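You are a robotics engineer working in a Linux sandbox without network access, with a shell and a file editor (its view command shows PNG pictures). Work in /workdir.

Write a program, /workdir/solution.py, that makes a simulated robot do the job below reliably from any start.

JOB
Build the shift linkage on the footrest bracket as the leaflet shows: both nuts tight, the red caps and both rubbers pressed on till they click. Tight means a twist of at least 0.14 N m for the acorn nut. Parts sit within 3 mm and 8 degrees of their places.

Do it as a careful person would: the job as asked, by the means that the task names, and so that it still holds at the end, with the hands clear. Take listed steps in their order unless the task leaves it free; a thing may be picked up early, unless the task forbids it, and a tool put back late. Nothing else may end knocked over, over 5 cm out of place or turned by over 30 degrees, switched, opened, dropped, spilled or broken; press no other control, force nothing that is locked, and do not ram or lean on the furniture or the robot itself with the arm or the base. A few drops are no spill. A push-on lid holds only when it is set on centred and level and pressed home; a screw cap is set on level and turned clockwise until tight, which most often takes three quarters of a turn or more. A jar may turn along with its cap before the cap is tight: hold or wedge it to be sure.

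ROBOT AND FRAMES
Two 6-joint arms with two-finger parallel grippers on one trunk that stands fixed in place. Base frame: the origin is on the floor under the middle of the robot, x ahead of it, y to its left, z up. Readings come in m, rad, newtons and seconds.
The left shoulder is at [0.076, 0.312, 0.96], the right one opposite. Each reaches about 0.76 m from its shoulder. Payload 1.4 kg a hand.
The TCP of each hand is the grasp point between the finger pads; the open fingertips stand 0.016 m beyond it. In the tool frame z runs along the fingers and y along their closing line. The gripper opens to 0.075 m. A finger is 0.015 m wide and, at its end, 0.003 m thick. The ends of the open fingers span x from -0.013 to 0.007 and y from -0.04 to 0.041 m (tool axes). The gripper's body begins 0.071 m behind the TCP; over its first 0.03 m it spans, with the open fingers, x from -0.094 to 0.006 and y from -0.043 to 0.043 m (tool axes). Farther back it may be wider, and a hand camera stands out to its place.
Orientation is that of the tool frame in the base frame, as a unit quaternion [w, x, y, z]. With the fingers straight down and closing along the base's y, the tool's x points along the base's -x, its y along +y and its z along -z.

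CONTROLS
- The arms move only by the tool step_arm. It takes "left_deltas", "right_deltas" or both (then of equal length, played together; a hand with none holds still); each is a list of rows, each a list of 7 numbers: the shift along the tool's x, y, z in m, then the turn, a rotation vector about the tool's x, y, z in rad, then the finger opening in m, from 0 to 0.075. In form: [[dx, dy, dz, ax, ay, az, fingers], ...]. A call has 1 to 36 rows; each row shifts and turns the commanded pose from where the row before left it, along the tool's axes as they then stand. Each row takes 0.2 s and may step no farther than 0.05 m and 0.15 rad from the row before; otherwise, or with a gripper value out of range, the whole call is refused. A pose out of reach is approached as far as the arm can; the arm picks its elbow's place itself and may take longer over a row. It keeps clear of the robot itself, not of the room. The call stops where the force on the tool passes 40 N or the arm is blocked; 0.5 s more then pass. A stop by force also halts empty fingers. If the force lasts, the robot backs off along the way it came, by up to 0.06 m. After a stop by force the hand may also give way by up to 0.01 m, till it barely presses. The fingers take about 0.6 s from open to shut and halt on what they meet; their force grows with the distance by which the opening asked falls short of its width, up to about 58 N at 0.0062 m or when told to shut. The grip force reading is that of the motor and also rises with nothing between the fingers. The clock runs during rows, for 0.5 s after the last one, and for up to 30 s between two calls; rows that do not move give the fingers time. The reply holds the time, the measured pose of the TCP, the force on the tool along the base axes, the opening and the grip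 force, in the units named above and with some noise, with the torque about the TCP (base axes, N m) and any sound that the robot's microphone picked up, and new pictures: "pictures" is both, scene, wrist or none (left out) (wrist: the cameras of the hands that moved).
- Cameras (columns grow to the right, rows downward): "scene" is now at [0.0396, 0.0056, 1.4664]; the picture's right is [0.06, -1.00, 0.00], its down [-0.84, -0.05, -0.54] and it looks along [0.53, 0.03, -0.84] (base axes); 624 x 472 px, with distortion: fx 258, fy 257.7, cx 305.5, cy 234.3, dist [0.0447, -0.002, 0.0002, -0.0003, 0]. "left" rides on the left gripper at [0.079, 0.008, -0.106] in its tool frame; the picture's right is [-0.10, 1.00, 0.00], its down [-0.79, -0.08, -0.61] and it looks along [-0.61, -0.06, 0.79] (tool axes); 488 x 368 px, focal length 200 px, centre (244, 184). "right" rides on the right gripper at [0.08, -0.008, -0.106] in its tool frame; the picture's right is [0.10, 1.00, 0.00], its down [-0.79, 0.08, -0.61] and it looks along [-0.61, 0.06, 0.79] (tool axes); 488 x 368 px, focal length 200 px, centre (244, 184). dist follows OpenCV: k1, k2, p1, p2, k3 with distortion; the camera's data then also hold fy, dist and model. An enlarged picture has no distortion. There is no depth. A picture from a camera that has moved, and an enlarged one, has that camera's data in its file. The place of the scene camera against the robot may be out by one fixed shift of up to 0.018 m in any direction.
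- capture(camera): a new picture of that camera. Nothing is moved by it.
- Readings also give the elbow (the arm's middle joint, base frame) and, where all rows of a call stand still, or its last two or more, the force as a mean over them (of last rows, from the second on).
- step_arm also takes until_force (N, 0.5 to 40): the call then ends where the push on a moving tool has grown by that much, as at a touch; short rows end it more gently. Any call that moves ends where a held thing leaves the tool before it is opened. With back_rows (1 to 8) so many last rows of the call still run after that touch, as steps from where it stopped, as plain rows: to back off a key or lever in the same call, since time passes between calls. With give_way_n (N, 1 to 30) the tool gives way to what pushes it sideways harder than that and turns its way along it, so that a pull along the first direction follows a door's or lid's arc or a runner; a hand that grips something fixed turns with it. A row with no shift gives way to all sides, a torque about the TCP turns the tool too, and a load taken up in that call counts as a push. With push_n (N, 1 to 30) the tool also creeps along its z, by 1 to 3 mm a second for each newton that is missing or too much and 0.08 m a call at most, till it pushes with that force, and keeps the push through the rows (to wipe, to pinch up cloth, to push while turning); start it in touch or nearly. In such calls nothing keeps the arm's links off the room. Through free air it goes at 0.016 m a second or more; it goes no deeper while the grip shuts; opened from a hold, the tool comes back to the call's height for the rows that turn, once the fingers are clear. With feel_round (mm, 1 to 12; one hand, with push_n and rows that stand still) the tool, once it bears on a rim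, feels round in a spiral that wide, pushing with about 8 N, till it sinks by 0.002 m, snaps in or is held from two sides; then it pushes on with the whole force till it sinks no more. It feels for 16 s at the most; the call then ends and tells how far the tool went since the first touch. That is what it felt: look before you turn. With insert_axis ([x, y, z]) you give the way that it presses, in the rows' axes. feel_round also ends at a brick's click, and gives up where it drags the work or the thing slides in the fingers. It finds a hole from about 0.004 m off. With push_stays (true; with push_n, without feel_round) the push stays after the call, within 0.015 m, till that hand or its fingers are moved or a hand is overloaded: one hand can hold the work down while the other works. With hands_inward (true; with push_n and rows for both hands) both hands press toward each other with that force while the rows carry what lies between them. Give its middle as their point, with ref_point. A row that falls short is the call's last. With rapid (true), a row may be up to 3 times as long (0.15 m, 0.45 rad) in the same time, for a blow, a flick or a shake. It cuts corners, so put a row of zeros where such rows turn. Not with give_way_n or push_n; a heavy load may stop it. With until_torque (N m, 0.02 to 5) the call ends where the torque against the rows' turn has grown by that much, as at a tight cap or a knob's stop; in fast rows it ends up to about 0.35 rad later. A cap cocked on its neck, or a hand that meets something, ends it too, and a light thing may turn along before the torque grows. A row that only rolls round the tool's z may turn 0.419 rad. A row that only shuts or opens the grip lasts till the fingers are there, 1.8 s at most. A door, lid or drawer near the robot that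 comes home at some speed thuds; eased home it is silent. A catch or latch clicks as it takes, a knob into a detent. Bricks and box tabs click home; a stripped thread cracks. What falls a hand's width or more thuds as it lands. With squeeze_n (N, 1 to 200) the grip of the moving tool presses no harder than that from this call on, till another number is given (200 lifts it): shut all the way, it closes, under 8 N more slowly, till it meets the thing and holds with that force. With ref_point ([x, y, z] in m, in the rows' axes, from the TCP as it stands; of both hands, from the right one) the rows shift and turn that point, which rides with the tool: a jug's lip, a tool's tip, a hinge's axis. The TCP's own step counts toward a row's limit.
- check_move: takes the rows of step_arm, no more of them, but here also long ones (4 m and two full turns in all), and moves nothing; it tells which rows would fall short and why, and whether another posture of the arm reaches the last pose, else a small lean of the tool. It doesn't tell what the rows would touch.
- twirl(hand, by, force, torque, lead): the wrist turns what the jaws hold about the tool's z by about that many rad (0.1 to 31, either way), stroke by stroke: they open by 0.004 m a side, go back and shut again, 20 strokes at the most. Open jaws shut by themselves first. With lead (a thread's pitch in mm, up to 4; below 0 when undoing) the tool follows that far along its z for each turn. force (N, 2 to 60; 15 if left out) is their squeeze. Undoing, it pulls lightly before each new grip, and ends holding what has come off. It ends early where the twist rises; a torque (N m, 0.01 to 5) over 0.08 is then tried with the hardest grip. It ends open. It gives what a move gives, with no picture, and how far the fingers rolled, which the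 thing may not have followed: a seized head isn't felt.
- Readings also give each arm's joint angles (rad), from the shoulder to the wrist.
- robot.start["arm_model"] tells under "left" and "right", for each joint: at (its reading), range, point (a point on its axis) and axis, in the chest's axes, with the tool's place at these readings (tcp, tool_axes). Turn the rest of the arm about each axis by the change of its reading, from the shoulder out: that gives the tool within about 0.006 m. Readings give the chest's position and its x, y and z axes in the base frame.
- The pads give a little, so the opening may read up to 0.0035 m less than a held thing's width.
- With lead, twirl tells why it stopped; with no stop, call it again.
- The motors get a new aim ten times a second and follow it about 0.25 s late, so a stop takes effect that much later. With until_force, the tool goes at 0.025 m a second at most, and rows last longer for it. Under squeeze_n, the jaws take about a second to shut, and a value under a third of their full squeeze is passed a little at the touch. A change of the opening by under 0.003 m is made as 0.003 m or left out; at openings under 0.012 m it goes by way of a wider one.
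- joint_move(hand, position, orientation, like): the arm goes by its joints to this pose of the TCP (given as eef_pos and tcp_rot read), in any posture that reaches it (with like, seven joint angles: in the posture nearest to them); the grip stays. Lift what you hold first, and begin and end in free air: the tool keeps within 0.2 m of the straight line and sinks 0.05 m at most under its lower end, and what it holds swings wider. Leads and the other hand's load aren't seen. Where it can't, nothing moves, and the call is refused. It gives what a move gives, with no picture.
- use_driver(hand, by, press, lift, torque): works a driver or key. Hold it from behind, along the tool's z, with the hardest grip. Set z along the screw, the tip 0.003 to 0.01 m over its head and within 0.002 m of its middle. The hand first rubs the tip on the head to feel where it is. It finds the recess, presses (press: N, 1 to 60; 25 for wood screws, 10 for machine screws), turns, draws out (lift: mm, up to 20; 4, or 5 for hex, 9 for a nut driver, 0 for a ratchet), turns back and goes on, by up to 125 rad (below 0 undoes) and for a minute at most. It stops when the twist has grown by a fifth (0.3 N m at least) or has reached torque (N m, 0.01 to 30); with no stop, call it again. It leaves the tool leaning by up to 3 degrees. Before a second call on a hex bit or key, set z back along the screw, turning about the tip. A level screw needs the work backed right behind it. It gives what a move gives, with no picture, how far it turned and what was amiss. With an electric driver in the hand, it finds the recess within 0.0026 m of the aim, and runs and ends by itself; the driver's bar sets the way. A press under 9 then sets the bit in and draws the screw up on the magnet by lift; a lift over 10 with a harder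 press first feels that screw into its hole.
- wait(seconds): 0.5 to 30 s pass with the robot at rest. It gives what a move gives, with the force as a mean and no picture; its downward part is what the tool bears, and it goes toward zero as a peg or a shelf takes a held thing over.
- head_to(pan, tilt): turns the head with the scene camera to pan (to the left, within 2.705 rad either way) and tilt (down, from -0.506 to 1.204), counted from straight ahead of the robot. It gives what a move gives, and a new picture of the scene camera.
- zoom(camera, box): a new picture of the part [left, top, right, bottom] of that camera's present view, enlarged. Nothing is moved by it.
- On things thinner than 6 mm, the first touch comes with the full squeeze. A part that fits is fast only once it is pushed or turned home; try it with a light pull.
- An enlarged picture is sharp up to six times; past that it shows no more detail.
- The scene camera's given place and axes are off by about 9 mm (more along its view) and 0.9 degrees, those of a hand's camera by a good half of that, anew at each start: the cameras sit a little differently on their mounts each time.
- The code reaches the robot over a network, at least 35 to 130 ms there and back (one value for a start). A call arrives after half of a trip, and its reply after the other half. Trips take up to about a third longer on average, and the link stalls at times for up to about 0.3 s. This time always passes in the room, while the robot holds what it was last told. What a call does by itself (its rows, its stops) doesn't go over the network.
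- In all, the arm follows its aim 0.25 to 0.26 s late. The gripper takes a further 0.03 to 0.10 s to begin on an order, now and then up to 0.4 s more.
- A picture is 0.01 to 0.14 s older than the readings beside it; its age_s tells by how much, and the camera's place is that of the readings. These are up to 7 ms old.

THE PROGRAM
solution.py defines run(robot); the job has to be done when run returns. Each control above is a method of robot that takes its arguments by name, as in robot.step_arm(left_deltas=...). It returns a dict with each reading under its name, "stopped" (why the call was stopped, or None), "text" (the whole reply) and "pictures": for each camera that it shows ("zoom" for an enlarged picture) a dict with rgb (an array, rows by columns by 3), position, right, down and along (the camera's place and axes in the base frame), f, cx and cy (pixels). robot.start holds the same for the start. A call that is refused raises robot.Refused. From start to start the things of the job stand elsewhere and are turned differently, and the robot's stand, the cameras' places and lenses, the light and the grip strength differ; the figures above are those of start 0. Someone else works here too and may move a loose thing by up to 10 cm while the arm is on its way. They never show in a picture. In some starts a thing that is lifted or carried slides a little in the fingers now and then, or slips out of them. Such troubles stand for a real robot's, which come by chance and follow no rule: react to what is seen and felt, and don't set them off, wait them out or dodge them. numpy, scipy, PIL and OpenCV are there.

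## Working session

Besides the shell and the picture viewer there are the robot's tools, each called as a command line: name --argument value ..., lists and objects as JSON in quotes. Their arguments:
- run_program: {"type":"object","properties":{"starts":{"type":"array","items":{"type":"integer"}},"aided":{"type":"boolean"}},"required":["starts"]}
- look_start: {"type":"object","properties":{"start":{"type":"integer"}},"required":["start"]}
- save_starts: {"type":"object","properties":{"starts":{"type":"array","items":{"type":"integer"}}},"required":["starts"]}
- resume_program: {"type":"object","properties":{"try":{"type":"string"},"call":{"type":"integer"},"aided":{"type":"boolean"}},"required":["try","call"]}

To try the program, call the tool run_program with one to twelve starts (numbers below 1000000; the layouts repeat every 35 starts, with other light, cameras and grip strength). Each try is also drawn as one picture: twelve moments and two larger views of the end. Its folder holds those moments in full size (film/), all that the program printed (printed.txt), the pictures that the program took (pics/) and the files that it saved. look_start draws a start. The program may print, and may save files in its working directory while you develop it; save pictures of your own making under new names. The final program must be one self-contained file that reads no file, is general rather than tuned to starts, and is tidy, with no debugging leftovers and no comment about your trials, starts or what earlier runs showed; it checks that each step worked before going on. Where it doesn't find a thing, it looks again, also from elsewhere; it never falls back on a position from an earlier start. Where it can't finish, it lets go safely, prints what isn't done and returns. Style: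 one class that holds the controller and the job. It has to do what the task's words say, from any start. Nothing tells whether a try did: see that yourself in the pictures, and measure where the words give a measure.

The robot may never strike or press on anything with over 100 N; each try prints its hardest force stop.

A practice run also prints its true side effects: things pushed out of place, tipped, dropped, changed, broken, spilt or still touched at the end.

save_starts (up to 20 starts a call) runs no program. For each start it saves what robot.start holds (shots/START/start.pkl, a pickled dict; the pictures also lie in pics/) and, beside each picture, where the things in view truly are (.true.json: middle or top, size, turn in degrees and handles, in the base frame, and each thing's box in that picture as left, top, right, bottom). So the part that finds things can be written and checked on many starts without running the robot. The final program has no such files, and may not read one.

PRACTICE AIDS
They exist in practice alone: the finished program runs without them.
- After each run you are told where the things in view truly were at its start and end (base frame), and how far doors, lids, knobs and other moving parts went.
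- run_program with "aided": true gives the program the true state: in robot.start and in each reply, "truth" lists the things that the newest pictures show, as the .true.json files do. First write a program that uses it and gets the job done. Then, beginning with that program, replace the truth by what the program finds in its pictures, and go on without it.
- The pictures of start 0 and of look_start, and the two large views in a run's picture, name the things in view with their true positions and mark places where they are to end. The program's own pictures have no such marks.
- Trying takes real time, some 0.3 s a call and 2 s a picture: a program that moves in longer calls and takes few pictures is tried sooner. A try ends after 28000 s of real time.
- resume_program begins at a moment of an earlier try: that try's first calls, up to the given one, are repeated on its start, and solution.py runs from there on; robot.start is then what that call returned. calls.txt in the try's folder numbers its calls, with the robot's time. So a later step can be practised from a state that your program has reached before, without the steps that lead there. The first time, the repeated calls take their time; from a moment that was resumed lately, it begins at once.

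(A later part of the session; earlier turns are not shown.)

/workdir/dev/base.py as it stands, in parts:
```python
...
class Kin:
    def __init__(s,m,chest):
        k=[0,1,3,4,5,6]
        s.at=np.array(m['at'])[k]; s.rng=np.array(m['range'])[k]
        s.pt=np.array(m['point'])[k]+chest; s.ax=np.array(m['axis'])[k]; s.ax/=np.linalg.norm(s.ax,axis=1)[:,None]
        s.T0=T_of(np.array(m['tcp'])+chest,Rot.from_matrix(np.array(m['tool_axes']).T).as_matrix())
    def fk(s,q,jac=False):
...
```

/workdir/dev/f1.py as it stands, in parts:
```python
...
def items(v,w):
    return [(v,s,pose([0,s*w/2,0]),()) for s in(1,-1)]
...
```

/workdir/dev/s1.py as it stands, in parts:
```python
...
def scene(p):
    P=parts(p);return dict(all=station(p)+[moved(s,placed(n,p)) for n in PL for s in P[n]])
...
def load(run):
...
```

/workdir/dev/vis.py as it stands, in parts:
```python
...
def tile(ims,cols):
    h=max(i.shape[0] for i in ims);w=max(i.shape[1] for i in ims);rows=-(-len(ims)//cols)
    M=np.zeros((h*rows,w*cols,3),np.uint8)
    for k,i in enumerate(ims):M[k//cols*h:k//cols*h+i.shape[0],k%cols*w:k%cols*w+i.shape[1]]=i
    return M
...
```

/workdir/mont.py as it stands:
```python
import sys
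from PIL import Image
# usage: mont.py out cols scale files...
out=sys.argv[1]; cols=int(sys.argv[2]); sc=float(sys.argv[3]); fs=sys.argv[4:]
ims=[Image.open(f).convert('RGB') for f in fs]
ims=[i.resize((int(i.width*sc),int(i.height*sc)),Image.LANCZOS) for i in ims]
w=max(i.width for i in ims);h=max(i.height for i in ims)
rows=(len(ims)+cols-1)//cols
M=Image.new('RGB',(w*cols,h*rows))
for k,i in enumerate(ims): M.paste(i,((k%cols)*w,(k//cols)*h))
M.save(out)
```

View /workdir/tmp/a.png

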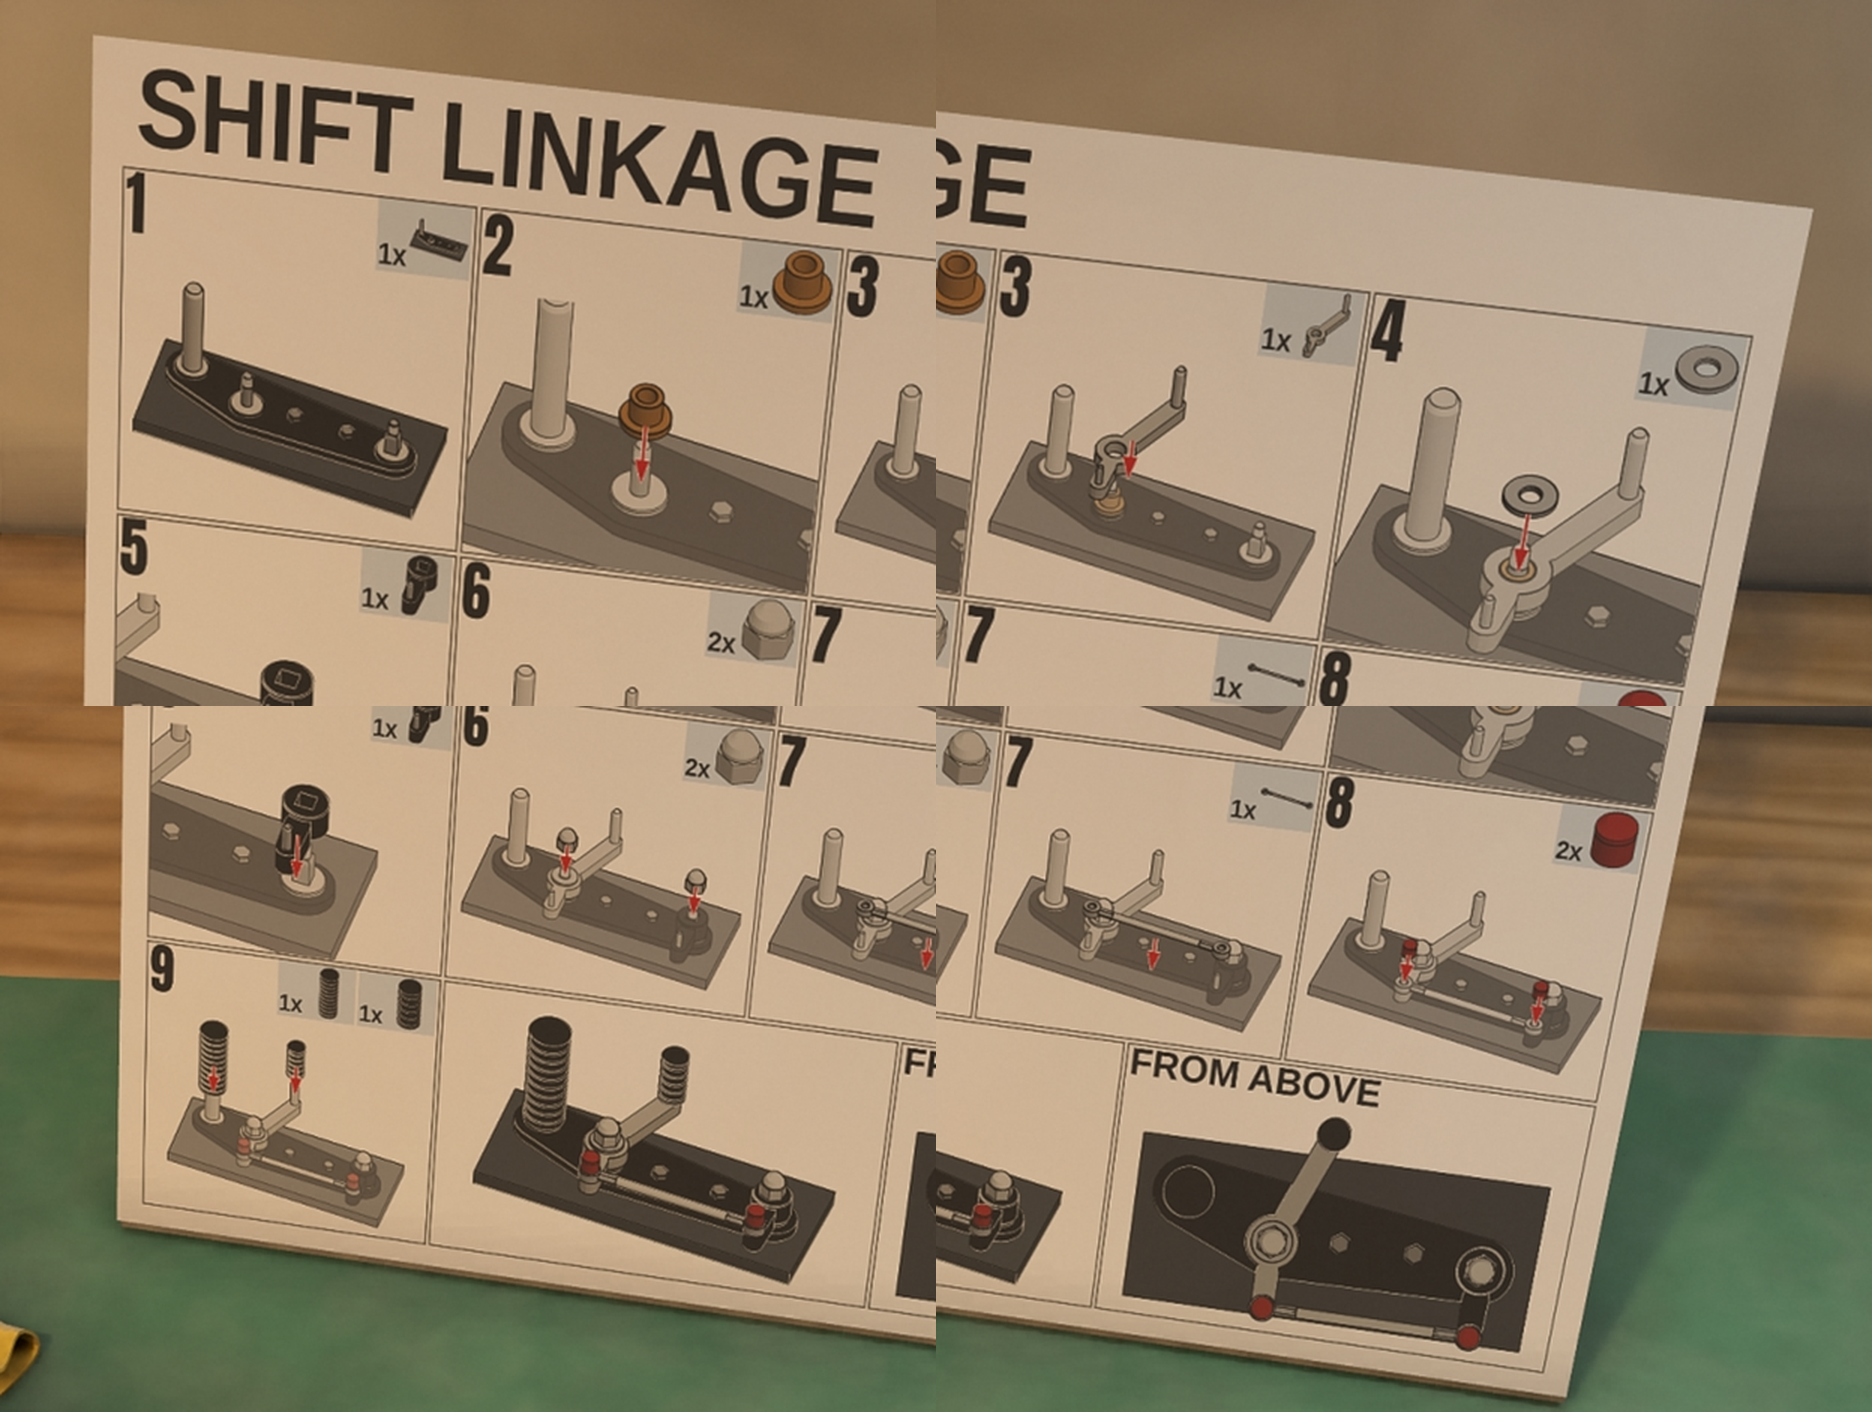

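View /workdir/tmp/b.png

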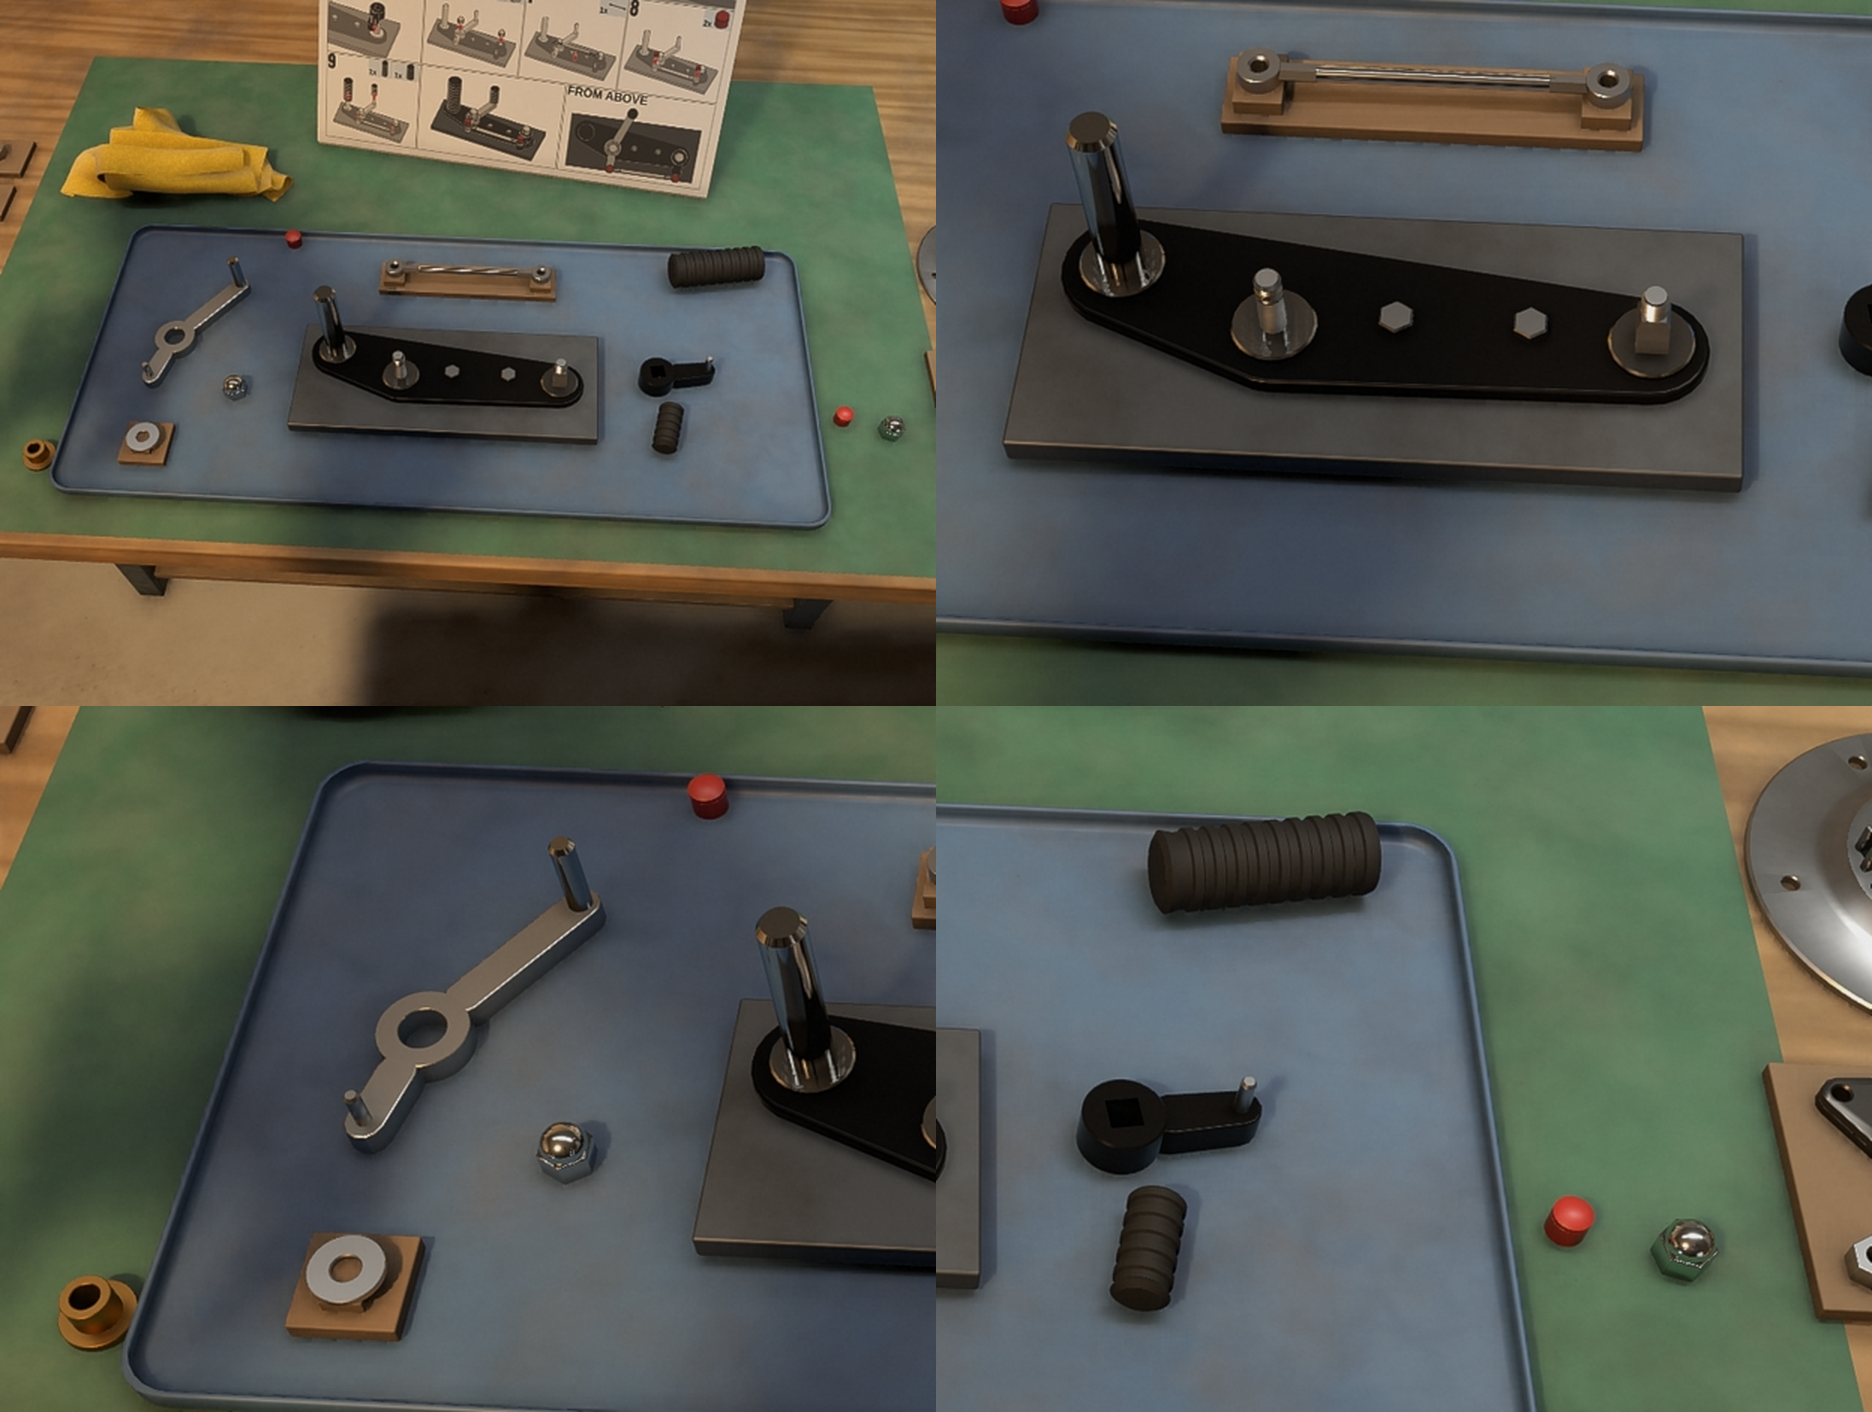

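```bash
mkdir -p /workdir/src && cd /workdir/src && cat > a_geom.py <<'EOF'
"""Builds the shift linkage on the footrest bracket with two arms and three cameras.

Lengths are in mm and angles in rad. Poses are 4 x 4 matrices in the work frame, which has its
origin on the tray floor under the middle of the bracket, y along the bracket and z up.
"""
from types import SimpleNamespace as Record

import cv2
import numpy as np
from scipy.spatial.transform import Rotation

DEG = np.pi / 180
EX, EY, EZ = np.eye(3)
EYE = np.eye(4)
HANDS = ("left", "right")


# ---------------------------------------------------------------- rigid motions

def unit(v):
    return v / np.maximum(np.linalg.norm(v, axis=-1, keepdims=True), 1e-12)


def rot(vector):
    vector = np.array(vector, float)
    return Rotation.from_rotvec(vector.reshape(-1, 3)).as_matrix().reshape(*vector.shape, 3)


def rotvec(R):
    return Rotation.from_matrix(np.array(R).reshape(-1, 3, 3)).as_rotvec().reshape(R.shape[:-1])


def pose(p=(0, 0, 0), R=np.eye(3)):
    p = np.asarray(p, float)
    T = np.zeros((*np.broadcast_shapes(p.shape[:-1], R.shape[:-2]), 4, 4))
    T[..., :3, :3], T[..., :3, 3], T[..., 3, 3] = R, p, 1
    return T


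def turn(axis, angle):
    return pose(R=rot(np.multiply.outer(angle, axis)))


def inv(T):
    R = np.swapaxes(T[..., :3, :3], -1, -2)
    return pose(-(R @ T[..., :3, 3:])[..., 0], R)


def apply(T, points):
    points = np.asarray(points, float)
    shift = T[..., :3, 3] if points.ndim == 1 else T[..., None, :3, 3]
    return points @ np.swapaxes(T[..., :3, :3], -1, -2) + shift


def nudged(T, step):
    """T shifted, and turned about its own origin, by a step along the outer axes."""
    return pose(T[..., :3, 3] + step[..., :3], rot(step[..., 3:]) @ T[..., :3, :3])


def gap(A, B):
    """The step that nudges A into B."""
    R = B[..., :3, :3] @ np.swapaxes(A[..., :3, :3], -1, -2)
    return np.concatenate([B[..., :3, 3] - A[..., :3, 3], rotvec(R)], -1)


def raised(T, height):
    return pose(np.multiply.outer(height, EZ)) @ T


def wrap(angle, period=2 * np.pi):
    return (angle + period / 2) % period - period / 2


def angle_about(axis, a, b):
    def dot(u, v):
        return (u * v).sum(-1)
    return np.arctan2(dot(np.cross(a, b), axis), dot(a, b) - dot(a, axis) * dot(b, axis))


def heading(T):
    return np.arctan2(T[..., 1, 0], T[..., 0, 0])


def downward(yaw, lean=0.0):
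    """Fingers down with the camera on the side opposite yaw; they lean toward yaw by lean."""
    return turn(EZ, yaw) @ turn(EY, np.pi - np.asarray(lean))


# ---------------------------------------------------------------- arm kinematics

def make_chain(model, chest):
    used = [0, 1, 3, 4, 5, 6]
    points = (np.array(model["point"])[used] + chest) * 1000
    axes = unit(np.array(model["axis"])[used])
    axes[2] = axes[3] = axes[1]
    tool = pose((np.array(model["tcp"]) + chest) * 1000,
                Rotation.from_matrix(np.transpose(model["tool_axes"])).as_matrix())
    wrist = points[5] + axes[5] * ((points[4] - points[5]) @ axes[5])
    return Record(at=np.array(model["at"])[used], limits=np.array(model["range"])[used],
                  points=points, axes=axes, tool=tool, wrist=wrist)


def forward(chain, q):
    """Tool poses and Jacobians for joint angles."""
    T, axes, points = EYE, [], []
    for axis, point, angle in zip(chain.axes, chain.points, np.moveaxis(q - chain.at, -1, 0)):
        T = T @ pose(point) @ turn(axis, angle) @ pose(-point)
        axes.append(T[..., :3, :3] @ axis)
        points.append(apply(T, point))
    T = T @ chain.tool
    columns = [np.concatenate([np.cross(a, T[..., :3, 3] - p), a], -1) for a, p in zip(axes, points)]
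    return T, np.stack(columns, -1)


def backward(chain, T):
    """Joint angles for tool poses; the elbow's is NaN where the arm is too short."""
    p, a = chain.points, chain.axes
    out = unit(np.cross(a[1], EZ))
    out *= np.sign(out @ (chain.wrist - p[0]))
    up = np.cross(a[1], out)

    def flat(v):
        return v @ out + 1j * (v @ up)

    M = T @ inv(chain.tool)
    swing = angle_about(a[0], out, apply(M, chain.wrist) - p[0])
    M = pose(p[0]) @ turn(a[0], -swing) @ pose(-p[0]) @ M
    roll_axis = M[..., :3, :3] @ a[5]
    bend_axis = unit(np.cross(a[1], roll_axis)) * np.sign(np.cross(a[1], a[5]) @ a[4])
    pitch = np.angle(flat(bend_axis) / flat(a[4]))
    reach = flat(apply(M, chain.wrist) - p[1]) - flat(chain.wrist - p[3]) * np.exp(1j * pitch)
    upper, fore = flat(p[2] - p[1]), flat(p[3] - p[2])
    with np.errstate(invalid="ignore"):
        fold = np.arccos((abs(reach) ** 2 - abs(upper) ** 2 - abs(fore) ** 2) / (2 * abs(upper * fore)))
    elbow = fold * np.sign(np.angle(fore / upper)) - np.angle(fore / upper)
    shoulder = np.angle(reach) - np.angle(upper + fore * np.exp(1j * elbow))
    R = rot(np.multiply.outer(pitch, a[1]))
    bend = angle_about(bend_axis, R @ a[5], roll_axis)
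    roll = angle_about(roll_axis, bend_axis, M[..., :3, :3] @ a[4])
    q = chain.at + np.stack([swing, shoulder, elbow, pitch - shoulder - elbow, bend, roll], -1)
    middle = chain.limits.mean(1)
    return middle + wrap(q - middle)


def joint_room(chain, q):
    """How far the nearest joint is from its limit."""
    room = np.minimum(q - chain.limits[:, 0], chain.limits[:, 1] - q)
    return np.nan_to_num(room, nan=-1.0).min(-1)


EOF
cat > ../dev/k1.py <<'EOF'
import sys,pickle,json,glob;sys.path.insert(0,'/workdir/src')
from a_geom import *
np.set_printoptions(suppress=True,precision=3,linewidth=200)
r=pickle.load(open('/workdir/shots/0/start.pkl','rb'))
C={h:make_chain(r['arm_model'][h],np.array(r['chest position'])) for h in HANDS}
rng=np.random.default_rng(0)
for h in HANDS:
    c=C[h];q=rng.uniform([-1,-.5,.5,-1.4,.3,-2],[1,1,2.6,1.4,2.8,2],(1000,6));T,J=forward(c,q);q2=backward(c,T);ok=apply(T@inv(c.tool),c.wrist)[:,0]>150
    print(np.nanpercentile(np.abs(q2-q)[ok],[50,99],axis=0),np.nanpercentile(np.abs(gap(forward(c,np.nan_to_num(q2))[0],T))[ok],[50,99],axis=0))
for s in range(20):
    th=json.load(open(glob.glob(f'/workdir/shots/{s}/pics/*scene.true.json')[0]))['things']
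    S=None
    for f in glob.glob(f'/workdir/shots/{s}/pics/*.true.json'):
      for t in json.load(open(f))['things']:
        if t['name']=='washer rest':S=np.array(t['centre'])*1000-[-75,255,7]
        if t['name']=='shift rod' and S is None:S=np.array(t['centre'])*1000-[120,-10,20]
    if S is None:print(s,'?');continue
    out=[]
    for P in([-5,40,60],[-5,-100,60]):
        for h in HANDS:
            y=np.arange(-180,180,5)*DEG;o=[]
            for lean in(0,15,30):
                q=backward(C[h],pose(S+P)@downward(y,lean*DEG));o.append(int(((joint_room(C[h],q)>.07)&(q[:,2]<2.9)).sum()*5))
            out.append(o)
    print(s,S,out)
EOF
python3 ../dev/k1.py
```

```text
[[0.    0.    0.    0.    0.    0.   ]
 [0.    0.    0.001 0.    0.    0.   ]] [[0.024 0.03  0.019 0.    0.    0.   ]
 [0.055 0.049 0.056 0.    0.    0.   ]]
[[0.    0.    0.    0.    0.    0.   ]
 [0.    0.    0.    0.001 0.    0.   ]] [[0.01  0.017 0.005 0.    0.    0.   ]
 [0.025 0.025 0.015 0.    0.    0.   ]]
0 [515.  80. 744.] [[240, 230, 210], [0, 0, 0], [0, 0, 145], [50, 170, 170]]
1 [415.  80. 744.] [[240, 230, 210], [0, 55, 155], [240, 230, 210], [240, 225, 210]]
2 [465. 130. 744.] [[240, 230, 210], [0, 0, 0], [235, 225, 215], [80, 215, 185]]
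3 [465.  80. 744.] [[240, 225, 210], [0, 0, 105], [95, 225, 190], [190, 225, 215]]
4 [515.  80. 744.] [[240, 230, 210], [0, 0, 0], [0, 0, 145], [50, 170, 170]]
5 [415. 130. 744.] [[240, 225, 210], [0, 0, 90], [240, 230, 210], [240, 225, 210]]
6 [515.  30. 744.] [[120, 230, 200], [0, 0, 100], [0, 0, 95], [120, 230, 200]]
7 [415.  80. 744.] [[240, 230, 210], [0, 55, 155], [240, 230, 210], [240, 225, 210]]
8 [515.  80. 744.] [[240, 230, 210], [0, 0, 0], [0, 0, 145], [50, 170, 170]]
9 [515.  30. 744.] [[120, 230, 200], [0, 0, 100], [0, 0, 95], [120, 230, 200]]
10 [465.  80. 744.] [[240, 225, 210], [0, 0, 105], [95, 225, 190], [190, 225, 215]]
11 [465. 180. 744.] [[240, 225, 210], [0, 0, 0], [240, 225, 210], [0, 0, 145]]
12 [465. 130. 744.] [[240, 230, 210], [0, 0, 0], [235, 225, 215], [80, 215, 185]]
13 [415.  80. 744.] [[240, 230, 210], [0, 55, 155], [240, 230, 210], [240, 225, 210]]
14 [465.  80. 744.] [[240, 225, 210], [0, 0, 105], [95, 225, 190], [190, 225, 215]]
15 [465. -20. 744.] [[190, 225, 215], [95, 225, 190], [0, 0, 105], [240, 225, 210]]
16 [465. 180. 744.] [[240, 225, 210], [0, 0, 0], [240, 225, 210], [0, 0, 145]]
17 [515.  30. 744.] [[120, 230, 200], [0, 0, 100], [0, 0, 95], [120, 230, 200]]
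18 [465.  80. 744.] [[240, 225, 210], [0, 0, 105], [95, 225, 190], [190, 225, 215]]
19 [465. -20. 744.] [[190, 225, 215], [95, 225, 190], [0, 0, 105], [240, 225, 210]]
```

```bash
cd /workdir/src && cat > b_shape.py <<'EOF'
# ---------------------------------------------------------------- shapes

def circle(radius, at=(0, 0), corners=32, span=(0, 360)):
    angles = np.linspace(*span, corners, endpoint=span != (0, 360)) * DEG
    return np.c_[np.cos(angles), np.sin(angles)] * radius + at


def rectangle(length, width, at=(0, 0), radius=0):
    corners = np.array([[1, 1], [-1, 1], [-1, -1], [1, -1]]) * [length / 2 - radius, width / 2 - radius]
    if not radius:
        return corners + at
    return np.vstack([circle(radius, c + at, 6, (90 * k, 90 * k + 90)) for k, c in enumerate(corners)])


def solid(outline, low, high, top=None, at=EYE, rims="lh", bore=False, sides=True):
    """A convex outline drawn up from low to high. rims names the ends that show as edges."""
    count = len(outline)
    A = np.c_[outline, np.full(count, low)]
    B = np.c_[outline if top is None else top, np.full(count, high)]
    A2, B2, up = np.roll(A, -1, 0), np.roll(B, -1, 0), np.tile(EZ, (count, 1))
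    normals = unit(np.cross(A2 - A + B2 - B, B - A))
    before = np.roll(normals, 1, 0)
    edges = [np.zeros((0, 13))]
    if "l" in rims:
        edges.append(np.c_[A, A2, -up if bore else normals, -up, np.zeros(count)])
    if "h" in rims:
        edges.append(np.c_[B, B2, up if bore else normals, up, np.zeros(count)])
    if sides and not bore:
        edges.append(np.c_[A, B, normals, before, (normals * before).sum(1) > 0.85])
    edges, R = np.vstack(edges), at[:3, :3]
    faces = np.vstack([normals, -EZ, EZ]) @ R.T
    corners = apply(at, np.vstack([A, B]))
    middle = corners.mean(0)
    return Record(
        edges=np.c_[apply(at, edges[:, :3]), apply(at, edges[:, 3:6]),
                    edges[:, 6:9] @ R.T, edges[:, 9:12] @ R.T, edges[:, 12]],
        faces=faces, offsets=(faces * apply(at, np.vstack([A, A[0], B[0]]))).sum(1), bore=bore,
        corners=corners, middle=middle, radius=np.linalg.norm(corners - middle, axis=1).max())


def cylinder(radius, low, high, centre=(0, 0), top=None, corners=32, **options):
    top = None if top is None else circle(top, centre, corners)
    return solid(circle(radius, centre, corners), low, high, top, **options)


def stud(radius, low, high, centre, chamfer):
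    return [cylinder(radius, low, high - chamfer, centre, corners=20, rims=""),
            cylinder(radius, high - chamfer, high, centre, radius - chamfer, 20, rims="h")]


def bar(length, half_width, height, direction):
    outline = np.vstack([[12, -half_width], circle(half_width, (length, 0), 9, (-90, 90)), [12, half_width]])
    return solid(outline, 0, height, at=turn(EZ, direction))


def make_shape(solids, like=None):
    """Solids together with points along their edges."""
    edges = np.vstack([s.edges for s in solids])
    owner = np.concatenate([np.full(len(s.edges), k) for k, s in enumerate(solids)])
    counts = np.maximum(1, np.linalg.norm(edges[:, 3:6] - edges[:, :3], axis=1).round()).astype(int)
    index = np.repeat(np.arange(len(edges)), counts)
    share = np.concatenate([(np.arange(n) + 0.5) / n for n in counts])
    if like is not None:
        index, share = like.index, like.share
    edges, owner = edges[index], owner[index]
    points = edges[:, :3] + (edges[:, 3:6] - edges[:, :3]) * share[:, None]
    keep = np.ones(len(points), bool)
    for k, s in enumerate(solids):
        if not s.bore and like is None:
            depth = points @ s.faces.T - s.offsets
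            buried = (depth < 0.05).all(1) & ((depth > -0.3).sum(1) <= 1)
            keep &= ~(buried & (owner != k) & ~np.array([o.bore for o in solids])[owner])
    edges = edges[keep]
    return Record(solids=[s for s in solids if not s.bore], points=points[keep], index=index[keep], share=share[keep],
                  along=unit(edges[:, 3:6] - edges[:, :3]), normals=(edges[:, 6:9], edges[:, 9:12]),
                  smooth=edges[:, 12] > 0)


def hidden(shape, eye, points, slack=0.15):
    """Which points the shape covers, seen from eye; a negative slack widens the shape."""
    rays = points - eye
    lengths = (rays * rays).sum(1)
    covered = np.zeros(len(points), bool)
    for s in shape.solids:
        share = np.clip(rays @ (s.middle - eye) / lengths, 0, 1)
        miss = eye + share[:, None] * rays - s.middle
        near = np.flatnonzero(((miss * miss).sum(1) < (s.radius + 2) ** 2) & ~covered)
        if len(near):
            speed = rays[near] @ s.faces.T
            with np.errstate(all="ignore"):
                meet = (s.offsets - slack - s.faces @ eye) / speed
            enter = np.maximum(np.where(speed < 0, meet, 0).max(1), 0)
            covered[near] = enter < np.minimum(np.where(speed >= 0, meet, 1).min(1), 1)
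    return covered


EOF
cat > d_vision.py <<'EOF'
# ---------------------------------------------------------------- matching shapes to pictures

def make_view(picture):
    axes = np.transpose([picture[name] for name in ("right", "down", "along")])
    rgb = np.asarray(picture["rgb"])
    return Record(rgb=rgb, f=picture["f"], centre=np.array([picture["cx"], picture["cy"]]) - 0.5,
                  size=np.array(rgb.shape[1::-1]), maps={},
                  pose=pose(np.array(picture["position"]) * 1000, Rotation.from_matrix(axes).as_matrix()),
                  tones=cv2.GaussianBlur(np.sqrt(rgb.astype(np.float32) + 8) * 16, (0, 0), 0.8))


def project(view, points):
    return points[..., :2] / np.maximum(points[..., 2:], 1e-3) * view.f + view.centre


def in_frame(view, pixels, margin=3):
    return ((pixels > margin) & (pixels < view.size - 1 - margin)).all(-1)


def outline(view, shape, T, screens=(), spacing=4):
    """Visible edge points of a shape at T (camera frame): indices, pixels and normals."""
    eye = inv(T)[:3, 3]
    front, front2 = (((eye - shape.points) * n).sum(1) > 0 for n in shape.normals)
    index = np.flatnonzero(np.where(shape.smooth, front != front2, front | front2))
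    points = apply(T, shape.points[index])
    pixels = project(view, points)
    normals = unit(project(view, points + 0.1 * shape.along[index] @ T[:3, :3].T) - pixels)[:, ::-1] * [1, -1]
    cells = np.c_[pixels // spacing, np.arctan2(*normals.T) % np.pi // 0.8] @ [1e6, 1e2, 1]
    keep = np.flatnonzero(in_frame(view, pixels) & (points[:, 2] > 10))
    keep = keep[~hidden(shape, eye, shape.points[index[keep]])]
    keep = keep[np.unique(cells[keep], return_index=True)[1]]
    for screen, place, slack in screens:
        back = inv(place)
        keep = keep[~hidden(screen, back[:3, 3], apply(back, points[keep]), slack)]
    return index[keep], pixels[keep], normals[keep]


def find_edges(view, pixels, normals, reach):
    """Distance along each normal to the likeliest edge, and that edge's weight."""
    steps = np.arange(-reach - 1, reach + 1.01, 0.5)
    profile = 0
    for side in (-1.5, 0, 1.5):
        spots = (pixels + side * normals[:, ::-1] * [1, -1])[:, None] + steps[:, None] * normals[:, None]
        profile = profile + cv2.remap(view.tones, spots.astype(np.float32), None, cv2.INTER_LINEAR,
                                      borderMode=cv2.BORDER_REPLICATE)
    slope = np.linalg.norm(profile[:, 2:] - profile[:, :-2], axis=2) / 3
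    a, b, c, steps = slope[:, :-2], slope[:, 1:-1], slope[:, 2:], steps[2:-2]
    merit = np.where((b >= a) & (b > c), np.sqrt(b) * np.exp(-0.5 * (steps / (0.6 * reach)) ** 2), 0)
    best = np.arange(len(pixels)), merit.argmax(1)
    weight = np.where(merit[best] > 0, np.clip((b[best] - 2.5) / 10, 0, 1), 0)
    shift = steps[best[1]] + 0.25 * (a - c)[best] / np.minimum((a - 2 * b + c)[best], -1e-6)
    return np.where(weight > 0, shift, 0), weight


def edge_maps(view, shrink):
    """How strongly each pixel shows an edge, for twelve directions."""
    if shrink not in view.maps:
        tones = cv2.resize(view.tones, None, fx=1 / shrink, fy=1 / shrink, interpolation=cv2.INTER_AREA)
        gx, gy = (cv2.Sobel(tones, cv2.CV_32F, k, 1 - k, scale=1 / 8) for k in (1, 0))
        xx, xy, yy = (gx * gx).sum(2), (gx * gy).sum(2), (gy * gy).sum(2)
        power = xx + yy + 1e-6
        strength = np.sqrt(power) / (np.sqrt(power) + 5)
        maps = []
        for angle in np.arange(12) * np.pi / 6:
            response = strength * np.maximum(0, ((xx - yy) * np.cos(angle) + 2 * xy * np.sin(angle)) / power) ** 2
            maps.append(cv2.GaussianBlur(response, (0, 0), 1.1) - cv2.GaussianBlur(response, (0, 0), 7))
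        view.maps[shrink] = np.array(maps, np.float32)
    return view.maps[shrink]


def best_shift(view, pixels, normals, reach, shrink=1):
    """The shift in pixels, up to reach, that lays an outline best on the picture, and its merit."""
    maps, r = edge_maps(view, shrink), int(reach / shrink)
    bins = np.round(np.arctan2(normals[:, 1], normals[:, 0]) / np.pi * 12).astype(int) % 12
    total = np.zeros((2 * r + 1, 2 * r + 1), np.float32)
    for (x, y), k in zip((np.round((pixels + 0.5) / shrink - 0.5).astype(int) - r).tolist(), bins):
        patch = maps[k, max(y, 0):max(y + 2 * r + 1, 0), max(x, 0):max(x + 2 * r + 1, 0)]
        top, left = max(-y, 0), max(-x, 0)
        total[top:top + patch.shape[0], left:left + patch.shape[1]] += patch
    row, column = np.unravel_index(total.argmax(), total.shape)
    return np.array([column - r, row - r]) * shrink, float(total[row, column])


def spread(shift, tilt):
    """A pose's covariance from its deviations along and about x, y and z."""
    return np.diag(np.r_[np.broadcast_to(shift, 3), np.broadcast_to(tilt, 3)] ** 2 + 1e-10)


def target(shape, T, doubt=None, riding=False):
    """A shape to match; it rides with the camera's carrier or stands in the work frame."""
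    return Record(shape=shape, pose=T, prior=T, doubt=doubt, riding=riding, score=0.0, count=0)


def match(views, carrier, doubt, mount, targets, screens=(), reaches=(6, 4, 3, 2, 2), start=None):
    """Fits the pose of a camera's carrier, and of the targets in doubt, to the pictures' edges.

    Screens ride with the carrier and only cover things. Returns the carrier's pose and the
    information that the pictures hold about it; targets get their pose and score.
    """
    T = carrier if start is None else start
    loose = [t for t in targets if t.doubt is not None]
    slots = {id(t): slice(6 * k + 6, 6 * k + 12) for k, t in enumerate(loose)}
    priors = np.zeros((6 * len(loose) + 6,) * 2)
    for k, covariance in enumerate([doubt] + [t.doubt for t in loose]):
        priors[6 * k:6 * k + 6, 6 * k:6 * k + 6] = np.linalg.inv(covariance)

    def seen_from(t):
        return inv(mount if t.riding else T @ mount)

    for reach in reaches:
        covers = [(shape, inv(mount) @ place, -0.7) for shape, place in screens]
        found = []
        for t in targets:
            others = covers + [(o.shape, seen_from(o) @ o.pose, 0.15) for o in targets if o is not t]
            for view in views:
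                index, pixels, normals = outline(view, t.shape, seen_from(t) @ t.pose, others)
                if len(index):
                    shift, weight = find_edges(view, pixels, normals, reach)
                    found.append((t, view, index, pixels + shift[:, None] * normals, normals, weight))
        for _ in range(3):
            H = priors.copy()
            b = priors @ np.concatenate([gap(T, carrier)] + [gap(t.pose, t.prior) for t in loose])
            for t in targets:
                t.score = t.count = 0
            for t, view, index, edges, normals, weight in found:
                V, points = seen_from(t), apply(t.pose, t.shape.points[index])
                P = apply(V, points)
                miss = ((edges - project(view, P)) * normals).sum(1)
                scale = view.f / P[:, 2]
                slope = np.c_[normals, -(normals * P[:, :2]).sum(1) / P[:, 2]] * scale[:, None] @ V[:3, :3]
                J = np.zeros((len(index), len(b)))
                if not t.riding:
                    J[:, :6] = -np.c_[slope, np.cross(points - T[:3, 3], slope)]
                if t.doubt is not None:
                    J[:, slots[id(t)]] = np.c_[slope, np.cross(points - t.pose[:3, 3], slope)]
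                trust = weight / (1 + (miss / (0.3 * reach)) ** 2) ** 2 / (0.4 + 0.04 * scale ** 2)
                H += J.T @ (J * trust[:, None])
                b += J.T @ (trust * miss)
                t.score += (weight * (abs(miss) < 0.8 + 0.1 * scale)).sum()
                t.count += len(index)
            step = np.linalg.solve(H, b)
            T = nudged(T, step[:6])
            for t in loose:
                t.pose = nudged(t.pose, step[slots[id(t)]])
    for t in targets:
        t.score /= max(t.count, 1)
    return T, np.linalg.inv(np.linalg.inv(H)[:6, :6]) - priors[:6, :6]


EOF
cat > ../dev/probe.py <<'EOF'
import pickle
class Dev:
    def __init__(s,robot):
        s.robot=robot;s.r=dict(robot.start);s.log=[('start',{},robot.start,{})]
        s.C={h:make_chain(s.r['arm_model'][h],np.array(s.r['chest position'])) for h in HANDS}
        s.cmd={h:s.read(h) for h in HANDS};s.w={h:75 for h in HANDS}
    def call(s,name,**kw):
        r=getattr(s.robot,name)(**kw);s.r.update(r)
        s.log.append((name,kw,r,{**{k:v for k,v in s.r.items() if k not in('pictures','text','arm_model')},'cmd':dict(s.cmd)}));return r
    def read(s,h):
        return pose(np.array(s.r[h+'_eef_pos'])*1000,Rotation.from_quat(np.roll(s.r[h+'_tcp_rot'],-1)).as_matrix())
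    def rows(s,h,Ts,w=None,hold=0,**kw):
        if w is not None:s.w[h]=w
        rows=[]
        for T in Ts:
            D=inv(s.cmd[h])@T;rows.append([*map(float,D[:3,3]/1000),*map(float,rotvec(D[:3,:3])),s.w[h]/1000]);s.cmd[h]=T
        rows+=[[0]*6+[s.w[h]/1000]]*hold
        for i in range(0,len(rows),36):
            r=s.call('step_arm',**{h+'_deltas':rows[i:i+36]},**kw)
            if r['stopped']:print('STOP',r['stopped'])
        return r
    def go(s,h,T,**kw):
        c=s.C[h];a,b=backward(c,s.cmd[h]),backward(c,T)
        for n in range(1,80):
            Ts=forward(c,np.linspace(a,b,n+1))[0];g=gap(Ts[:-1],Ts[1:])
            if np.linalg.norm(g[:,:3],axis=1).max()<40 and np.linalg.norm(g[:,3:],axis=1).max()<.135:break
        return s.rows(h,[*Ts[1:-1],T],**kw)
    def zoom(s,cam,c,z):
        size=np.array(s.robot.start['pictures'][cam]['rgb'].shape[1::-1]);half=size/2/z;c=np.clip(c,half,size-half)
        return s.call('zoom',camera=cam,box=[float(x) for x in(*(c-half),*(c+half))])
    def save(s): pickle.dump(s.log,open('log.pkl','wb'))
def station_of(r):
    for t in r['truth']:
        if t['name']=='washer rest':return np.array(t['centre'])*1000-[-75,255,7]
        if t['name']=='shift rod':return np.array(t['centre'])*1000-[120,-10,20]
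MOUNT=pose([79.5,0,-106.2])
EOF
cat > ../dev/e4.py <<'EOF'
def run(robot):
    d=Dev(robot);rng=np.random.default_rng(int(abs(robot.start['left_eef_pos'][0]*1e4)))
    park={h:pose([230,sg*500,1000])@downward(sg*.5) for h,sg in(('left',1),('right',-1))}
    print({h:d.read(h)[:3,3] for h in HANDS})
    for h in HANDS:d.go(h,park[h])
    r=d.call('head_to',pan=0.15,tilt=0.98);S=station_of(r);v=make_view(r['pictures']['scene']);print(S)
    d.zoom('scene',v.centre,1.8*258/v.f)
    for x in(-70,130):
        for y in(-290,0,290):d.zoom('scene',project(v,apply(inv(v.pose),S+[x,y,0])),1400/v.f)
    for h in HANDS:
        c=d.C[h];n=0
        d.call('capture',camera=h);d.zoom(h,(244,230),2.2)
        d.rows(h,[],w=24,hold=5);d.zoom(h,(244,200),3);d.w[h]=75
        while n<12:
            P=S+[rng.uniform(-110,60),rng.uniform(-150,170),rng.uniform(90,200)]
            yaw=np.arctan2(*(P-c.points[0])[1::-1]);lean=rng.uniform(-10,45)*DEG
            T=pose(P)@turn(EZ,yaw+rng.uniform(-1.7,1.7))@downward(0,lean)
            if np.hypot(*(P-S-[20,100,0])[:2])<150 and P[2]-S[2]<160:continue
            q=backward(c,T)
            if not joint_room(c,q)>.1 or q[2]>2.8:continue
            a=backward(c,d.cmd[h]);Ts=forward(c,np.linspace(a,q,30))[0]
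            pts=apply(Ts,np.array([[0,40,16],[0,-40,16],[-100,40,-53],[-100,-40,-53],[90,0,-95],[-50,0,-25]]))-S
            if (pts[...,2]<np.where(np.hypot(pts[...,0]-20,pts[...,1]-100)<90,140,72)).any():continue
            p0=robot.start['pictures'][h];X=inv(Dev(robot).read(h))@make_view(p0).pose
            u=project(make_view(p0),apply(inv(T@X),S+[0,0,20]))
            if np.abs(u-[244,184]).max()>130:continue
            n+=1;d.go(h,T,hold=1,pictures='wrist');d.zoom(h,u,2)
        d.go(h,raised(d.cmd[h],20));d.go(h,park[h])
    d.save()
EOF
cd /workdir && cat src/a_geom.py src/b_shape.py src/d_vision.py dev/probe.py dev/e4.py > solution.py
```

```text
(no output)
```

run_program --starts '[1,2,3]' --aided true

```text
start 1: the program ran to its end; ended at 90 s after 70 calls; force stops 0; side effects: none; picture: runs/006_start1/film.png
truly, at the start (base frame, m): pivot bushing middle [0.385, 0.429, 0.748], turned 31.0 degrees; shift lever middle [0.462, 0.321, 0.768], turned -105.0 degrees; thrust washer middle [0.34, 0.335, 0.759], turned -90.0 degrees; shift arm middle [0.438, -0.101, 0.76], turned 99.0 degrees; shift rod middle [0.535, 0.07, 0.764], turned -90.0 degrees; acorn nut middle [0.421, 0.25, 0.753], turned 61.0 degrees; acorn nut middle [0.354, -0.307, 0.749], turned 111.0 degrees; rod retaining cap middle [0.54, 0.25, 0.751], turned -90.0 degrees; rod retaining cap middle [0.446, -0.184, 0.751], turned 149.0 degrees; small toe rubber middle [0.61, -0.109, 0.75], turned -8.0 degrees; large foot peg rubber middle [0.48, -0.228, 0.76], turned 95.0 degrees; footrest bracket middle [0.415, 0.08, 0.797], turned -90.0 degrees; blue job tray middle [0.44, 0.08, 0.746], turned -90.0 degrees; washer rest middle [0.34, 0.335, 0.751],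 turned -90.0 degrees; adjuster nut middle [0.386, -0.38, 0.752], turned -90.0 degrees; rod rest middle [0.535, 0.07, 0.752], turned -90.0 degrees
truly, at the end (base frame, m): pivot bushing middle [0.385, 0.429, 0.748], turned 31.0 degrees; shift lever middle [0.462, 0.321, 0.768], turned -105.0 degrees; thrust washer middle [0.34, 0.335, 0.759], turned -90.0 degrees; shift arm middle [0.438, -0.101, 0.76], turned 99.0 degrees; shift rod middle [0.535, 0.07, 0.764], turned -90.0 degrees; acorn nut middle [0.421, 0.25, 0.753], turned 61.0 degrees; acorn nut middle [0.354, -0.307, 0.749], turned 111.0 degrees; rod retaining cap middle [0.54, 0.25, 0.751], turned -90.0 degrees; rod retaining cap middle [0.446, -0.184, 0.751], turned 149.0 degrees; small toe rubber middle [0.61, -0.109, 0.75], turned -8.0 degrees; large foot peg rubber middle [0.48, -0.228, 0.76], turned 95.0 degrees; lock spring middle [0.387, -0.46, 0.756], turned -90.0 degrees; adjuster nut middle [0.386, -0.38, 0.752], turned -90.0 degrees; washer rest middle [0.34, 0.335, 0.751], turned -90.0 degrees; release parts board middle [0.423, -0.45, 0.75], turned -90.0 degrees; outer release ramp middle [0.443, -0.505, 0.752], turned -90.0 degrees
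{'left': array([ 304.8,  133.3, 1006.2]), 'right': array([ 312.6, -119.2,  967.9])}
[415.  80. 744.]

start 2: the program ran to its end; ended at 81 s after 70 calls; force stops 0; side effects: none; picture: runs/006_start2/film.png
truly, at the start (base frame, m): pivot bushing middle [0.41, 0.48, 0.748], turned 34.0 degrees; shift lever middle [0.512, 0.371, 0.768], turned -105.0 degrees; thrust washer middle [0.39, 0.385, 0.759], turned -90.0 degrees; shift arm middle [0.46, -0.073, 0.76], turned -131.0 degrees; shift rod middle [0.585, 0.12, 0.764], turned -90.0 degrees; acorn nut middle [0.453, 0.299, 0.753], turned 12.0 degrees; acorn nut middle [0.562, -0.264, 0.749], turned 126.0 degrees; rod retaining cap middle [0.628, 0.307, 0.751], turned -15.0 degrees; rod retaining cap middle [0.561, -0.186, 0.751], turned -73.0 degrees; small toe rubber middle [0.53, -0.089, 0.754], turned 40.0 degrees; large foot peg rubber middle [0.613, -0.129, 0.76], turned -2.0 degrees; lock spring middle [0.437, -0.41, 0.756], turned -90.0 degrees; adjuster nut middle [0.436, -0.33, 0.752], turned -90.0 degrees; release parts board middle [0.473, -0.4, 0.75], turned -90.0 degrees; outer release ramp middle [0.493, -0.455, 0.752], turned -90.0 degrees; inner release ramp middle [0.497, -0.356, 0.752], turned 65.0 degrees
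truly, at the end (base frame, m): pivot bushing middle [0.41, 0.48, 0.748], turned 34.0 degrees; shift lever middle [0.512, 0.371, 0.768], turned -105.0 degrees; thrust washer middle [0.39, 0.385, 0.759], turned -90.0 degrees; shift arm middle [0.46, -0.073, 0.76], turned -131.0 degrees; shift rod middle [0.585, 0.12, 0.764], turned -90.0 degrees; acorn nut middle [0.453, 0.299, 0.753], turned 12.0 degrees; acorn nut middle [0.562, -0.264, 0.749], turned 126.0 degrees; rod retaining cap middle [0.628, 0.307, 0.751], turned -15.0 degrees; rod retaining cap middle [0.561, -0.186, 0.751], turned -73.0 degrees; small toe rubber middle [0.53, -0.089, 0.754], turned 40.0 degrees; large foot peg rubber middle [0.613, -0.129, 0.76], turned -2.0 degrees; washer rest middle [0.39, 0.385, 0.751], turned -90.0 degrees; lock spring middle [0.437, -0.41, 0.756], turned -90.0 degrees; outer release ramp middle [0.493, -0.455, 0.752], turned -90.0 degrees; adjuster nut middle [0.436, -0.33, 0.752], turned -90.0 degrees; release parts board middle [0.473, -0.4, 0.75], turned -90.0 degrees
{'left': array([ 293.4,  159.8, 1030.2]), 'right': array([ 283.7, -430.6,  964.3])}
[465. 130. 744.]

start 3: the program ran to its end; ended at 87 s after 70 calls; force stops 0; side effects: none; picture: runs/006_start3/film.png
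truly, at the start (base frame, m): pivot bushing middle [0.38, 0.39, 0.752], turned -152.0 degrees; shift lever middle [0.533, 0.316, 0.768], turned -176.0 degrees; thrust washer middle [0.39, 0.335, 0.759], turned -90.0 degrees; shift arm middle [0.599, -0.133, 0.76], turned 180.0 degrees; shift rod middle [0.585, 0.07, 0.764], turned -90.0 degrees; acorn nut middle [0.434, 0.247, 0.753], turned -19.0 degrees; acorn nut middle [0.576, -0.227, 0.753], turned 144.0 degrees; rod retaining cap middle [0.627, 0.343, 0.751], turned -151.0 degrees; rod retaining cap middle [0.519, -0.185, 0.751], turned 166.0 degrees; small toe rubber middle [0.49, -0.09, 0.754], turned -126.0 degrees; large foot peg rubber middle [0.396, -0.315, 0.756], turned -83.0 degrees; footrest bracket middle [0.465, 0.08, 0.797], turned -90.0 degrees; blue job tray middle [0.49, 0.08, 0.746], turned -90.0 degrees; washer rest middle [0.39, 0.335, 0.751], turned -90.0 degrees; adjuster nut middle [0.436, -0.38, 0.752], turned -90.0 degrees; rod rest middle [0.585, 0.07, 0.752], turned -90.0 degrees
truly, at the end (base frame, m): pivot bushing middle [0.38, 0.39, 0.752], turned -152.0 degrees; shift lever middle [0.533, 0.316, 0.768], turned -176.0 degrees; thrust washer middle [0.39, 0.335, 0.759], turned -90.0 degrees; shift arm middle [0.599, -0.133, 0.76], turned 180.0 degrees; shift rod middle [0.585, 0.07, 0.764], turned -90.0 degrees; acorn nut middle [0.434, 0.247, 0.753], turned -19.0 degrees; acorn nut middle [0.576, -0.227, 0.753], turned 144.0 degrees; rod retaining cap middle [0.627, 0.343, 0.751], turned -151.0 degrees; rod retaining cap middle [0.519, -0.185, 0.751], turned 166.0 degrees; small toe rubber middle [0.49, -0.09, 0.754], turned -126.0 degrees; large foot peg rubber middle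 [0.396, -0.315, 0.756], turned -83.0 degrees; lock spring middle [0.437, -0.46, 0.756], turned -90.0 degrees; adjuster nut middle [0.436, -0.38, 0.752], turned -90.0 degrees; washer rest middle [0.39, 0.335, 0.751], turned -90.0 degrees; release parts board middle [0.473, -0.45, 0.75], turned -90.0 degrees; outer release ramp middle [0.493, -0.505, 0.752], turned -90.0 degrees
{'left': array([300.8, 145. , 968. ]), 'right': array([ 304.6, -135. ,  968. ])}
[465.  80. 744.]
```

```bash
cd /workdir && ls runs/006_start1/pics | head -30 && python3 mont.py tmp/a.png 3 1 runs/006_start1/pics/00[1-9]_*.png
```

```text
000_left.json
000_left.png
000_right.json
000_right.png
000_scene.json
000_scene.png
004_scene.json
004_scene.png
005_zoom.json
005_zoom.png
006_zoom.json
006_zoom.png
007_zoom.json
007_zoom.png
008_zoom.json
008_zoom.png
009_zoom.json
009_zoom.png
010_zoom.json
010_zoom.png
011_zoom.json
011_zoom.png
012_left.json
012_left.png
013_zoom.json
013_zoom.png
015_zoom.json
015_zoom.png
016_left.json
016_left.png
```

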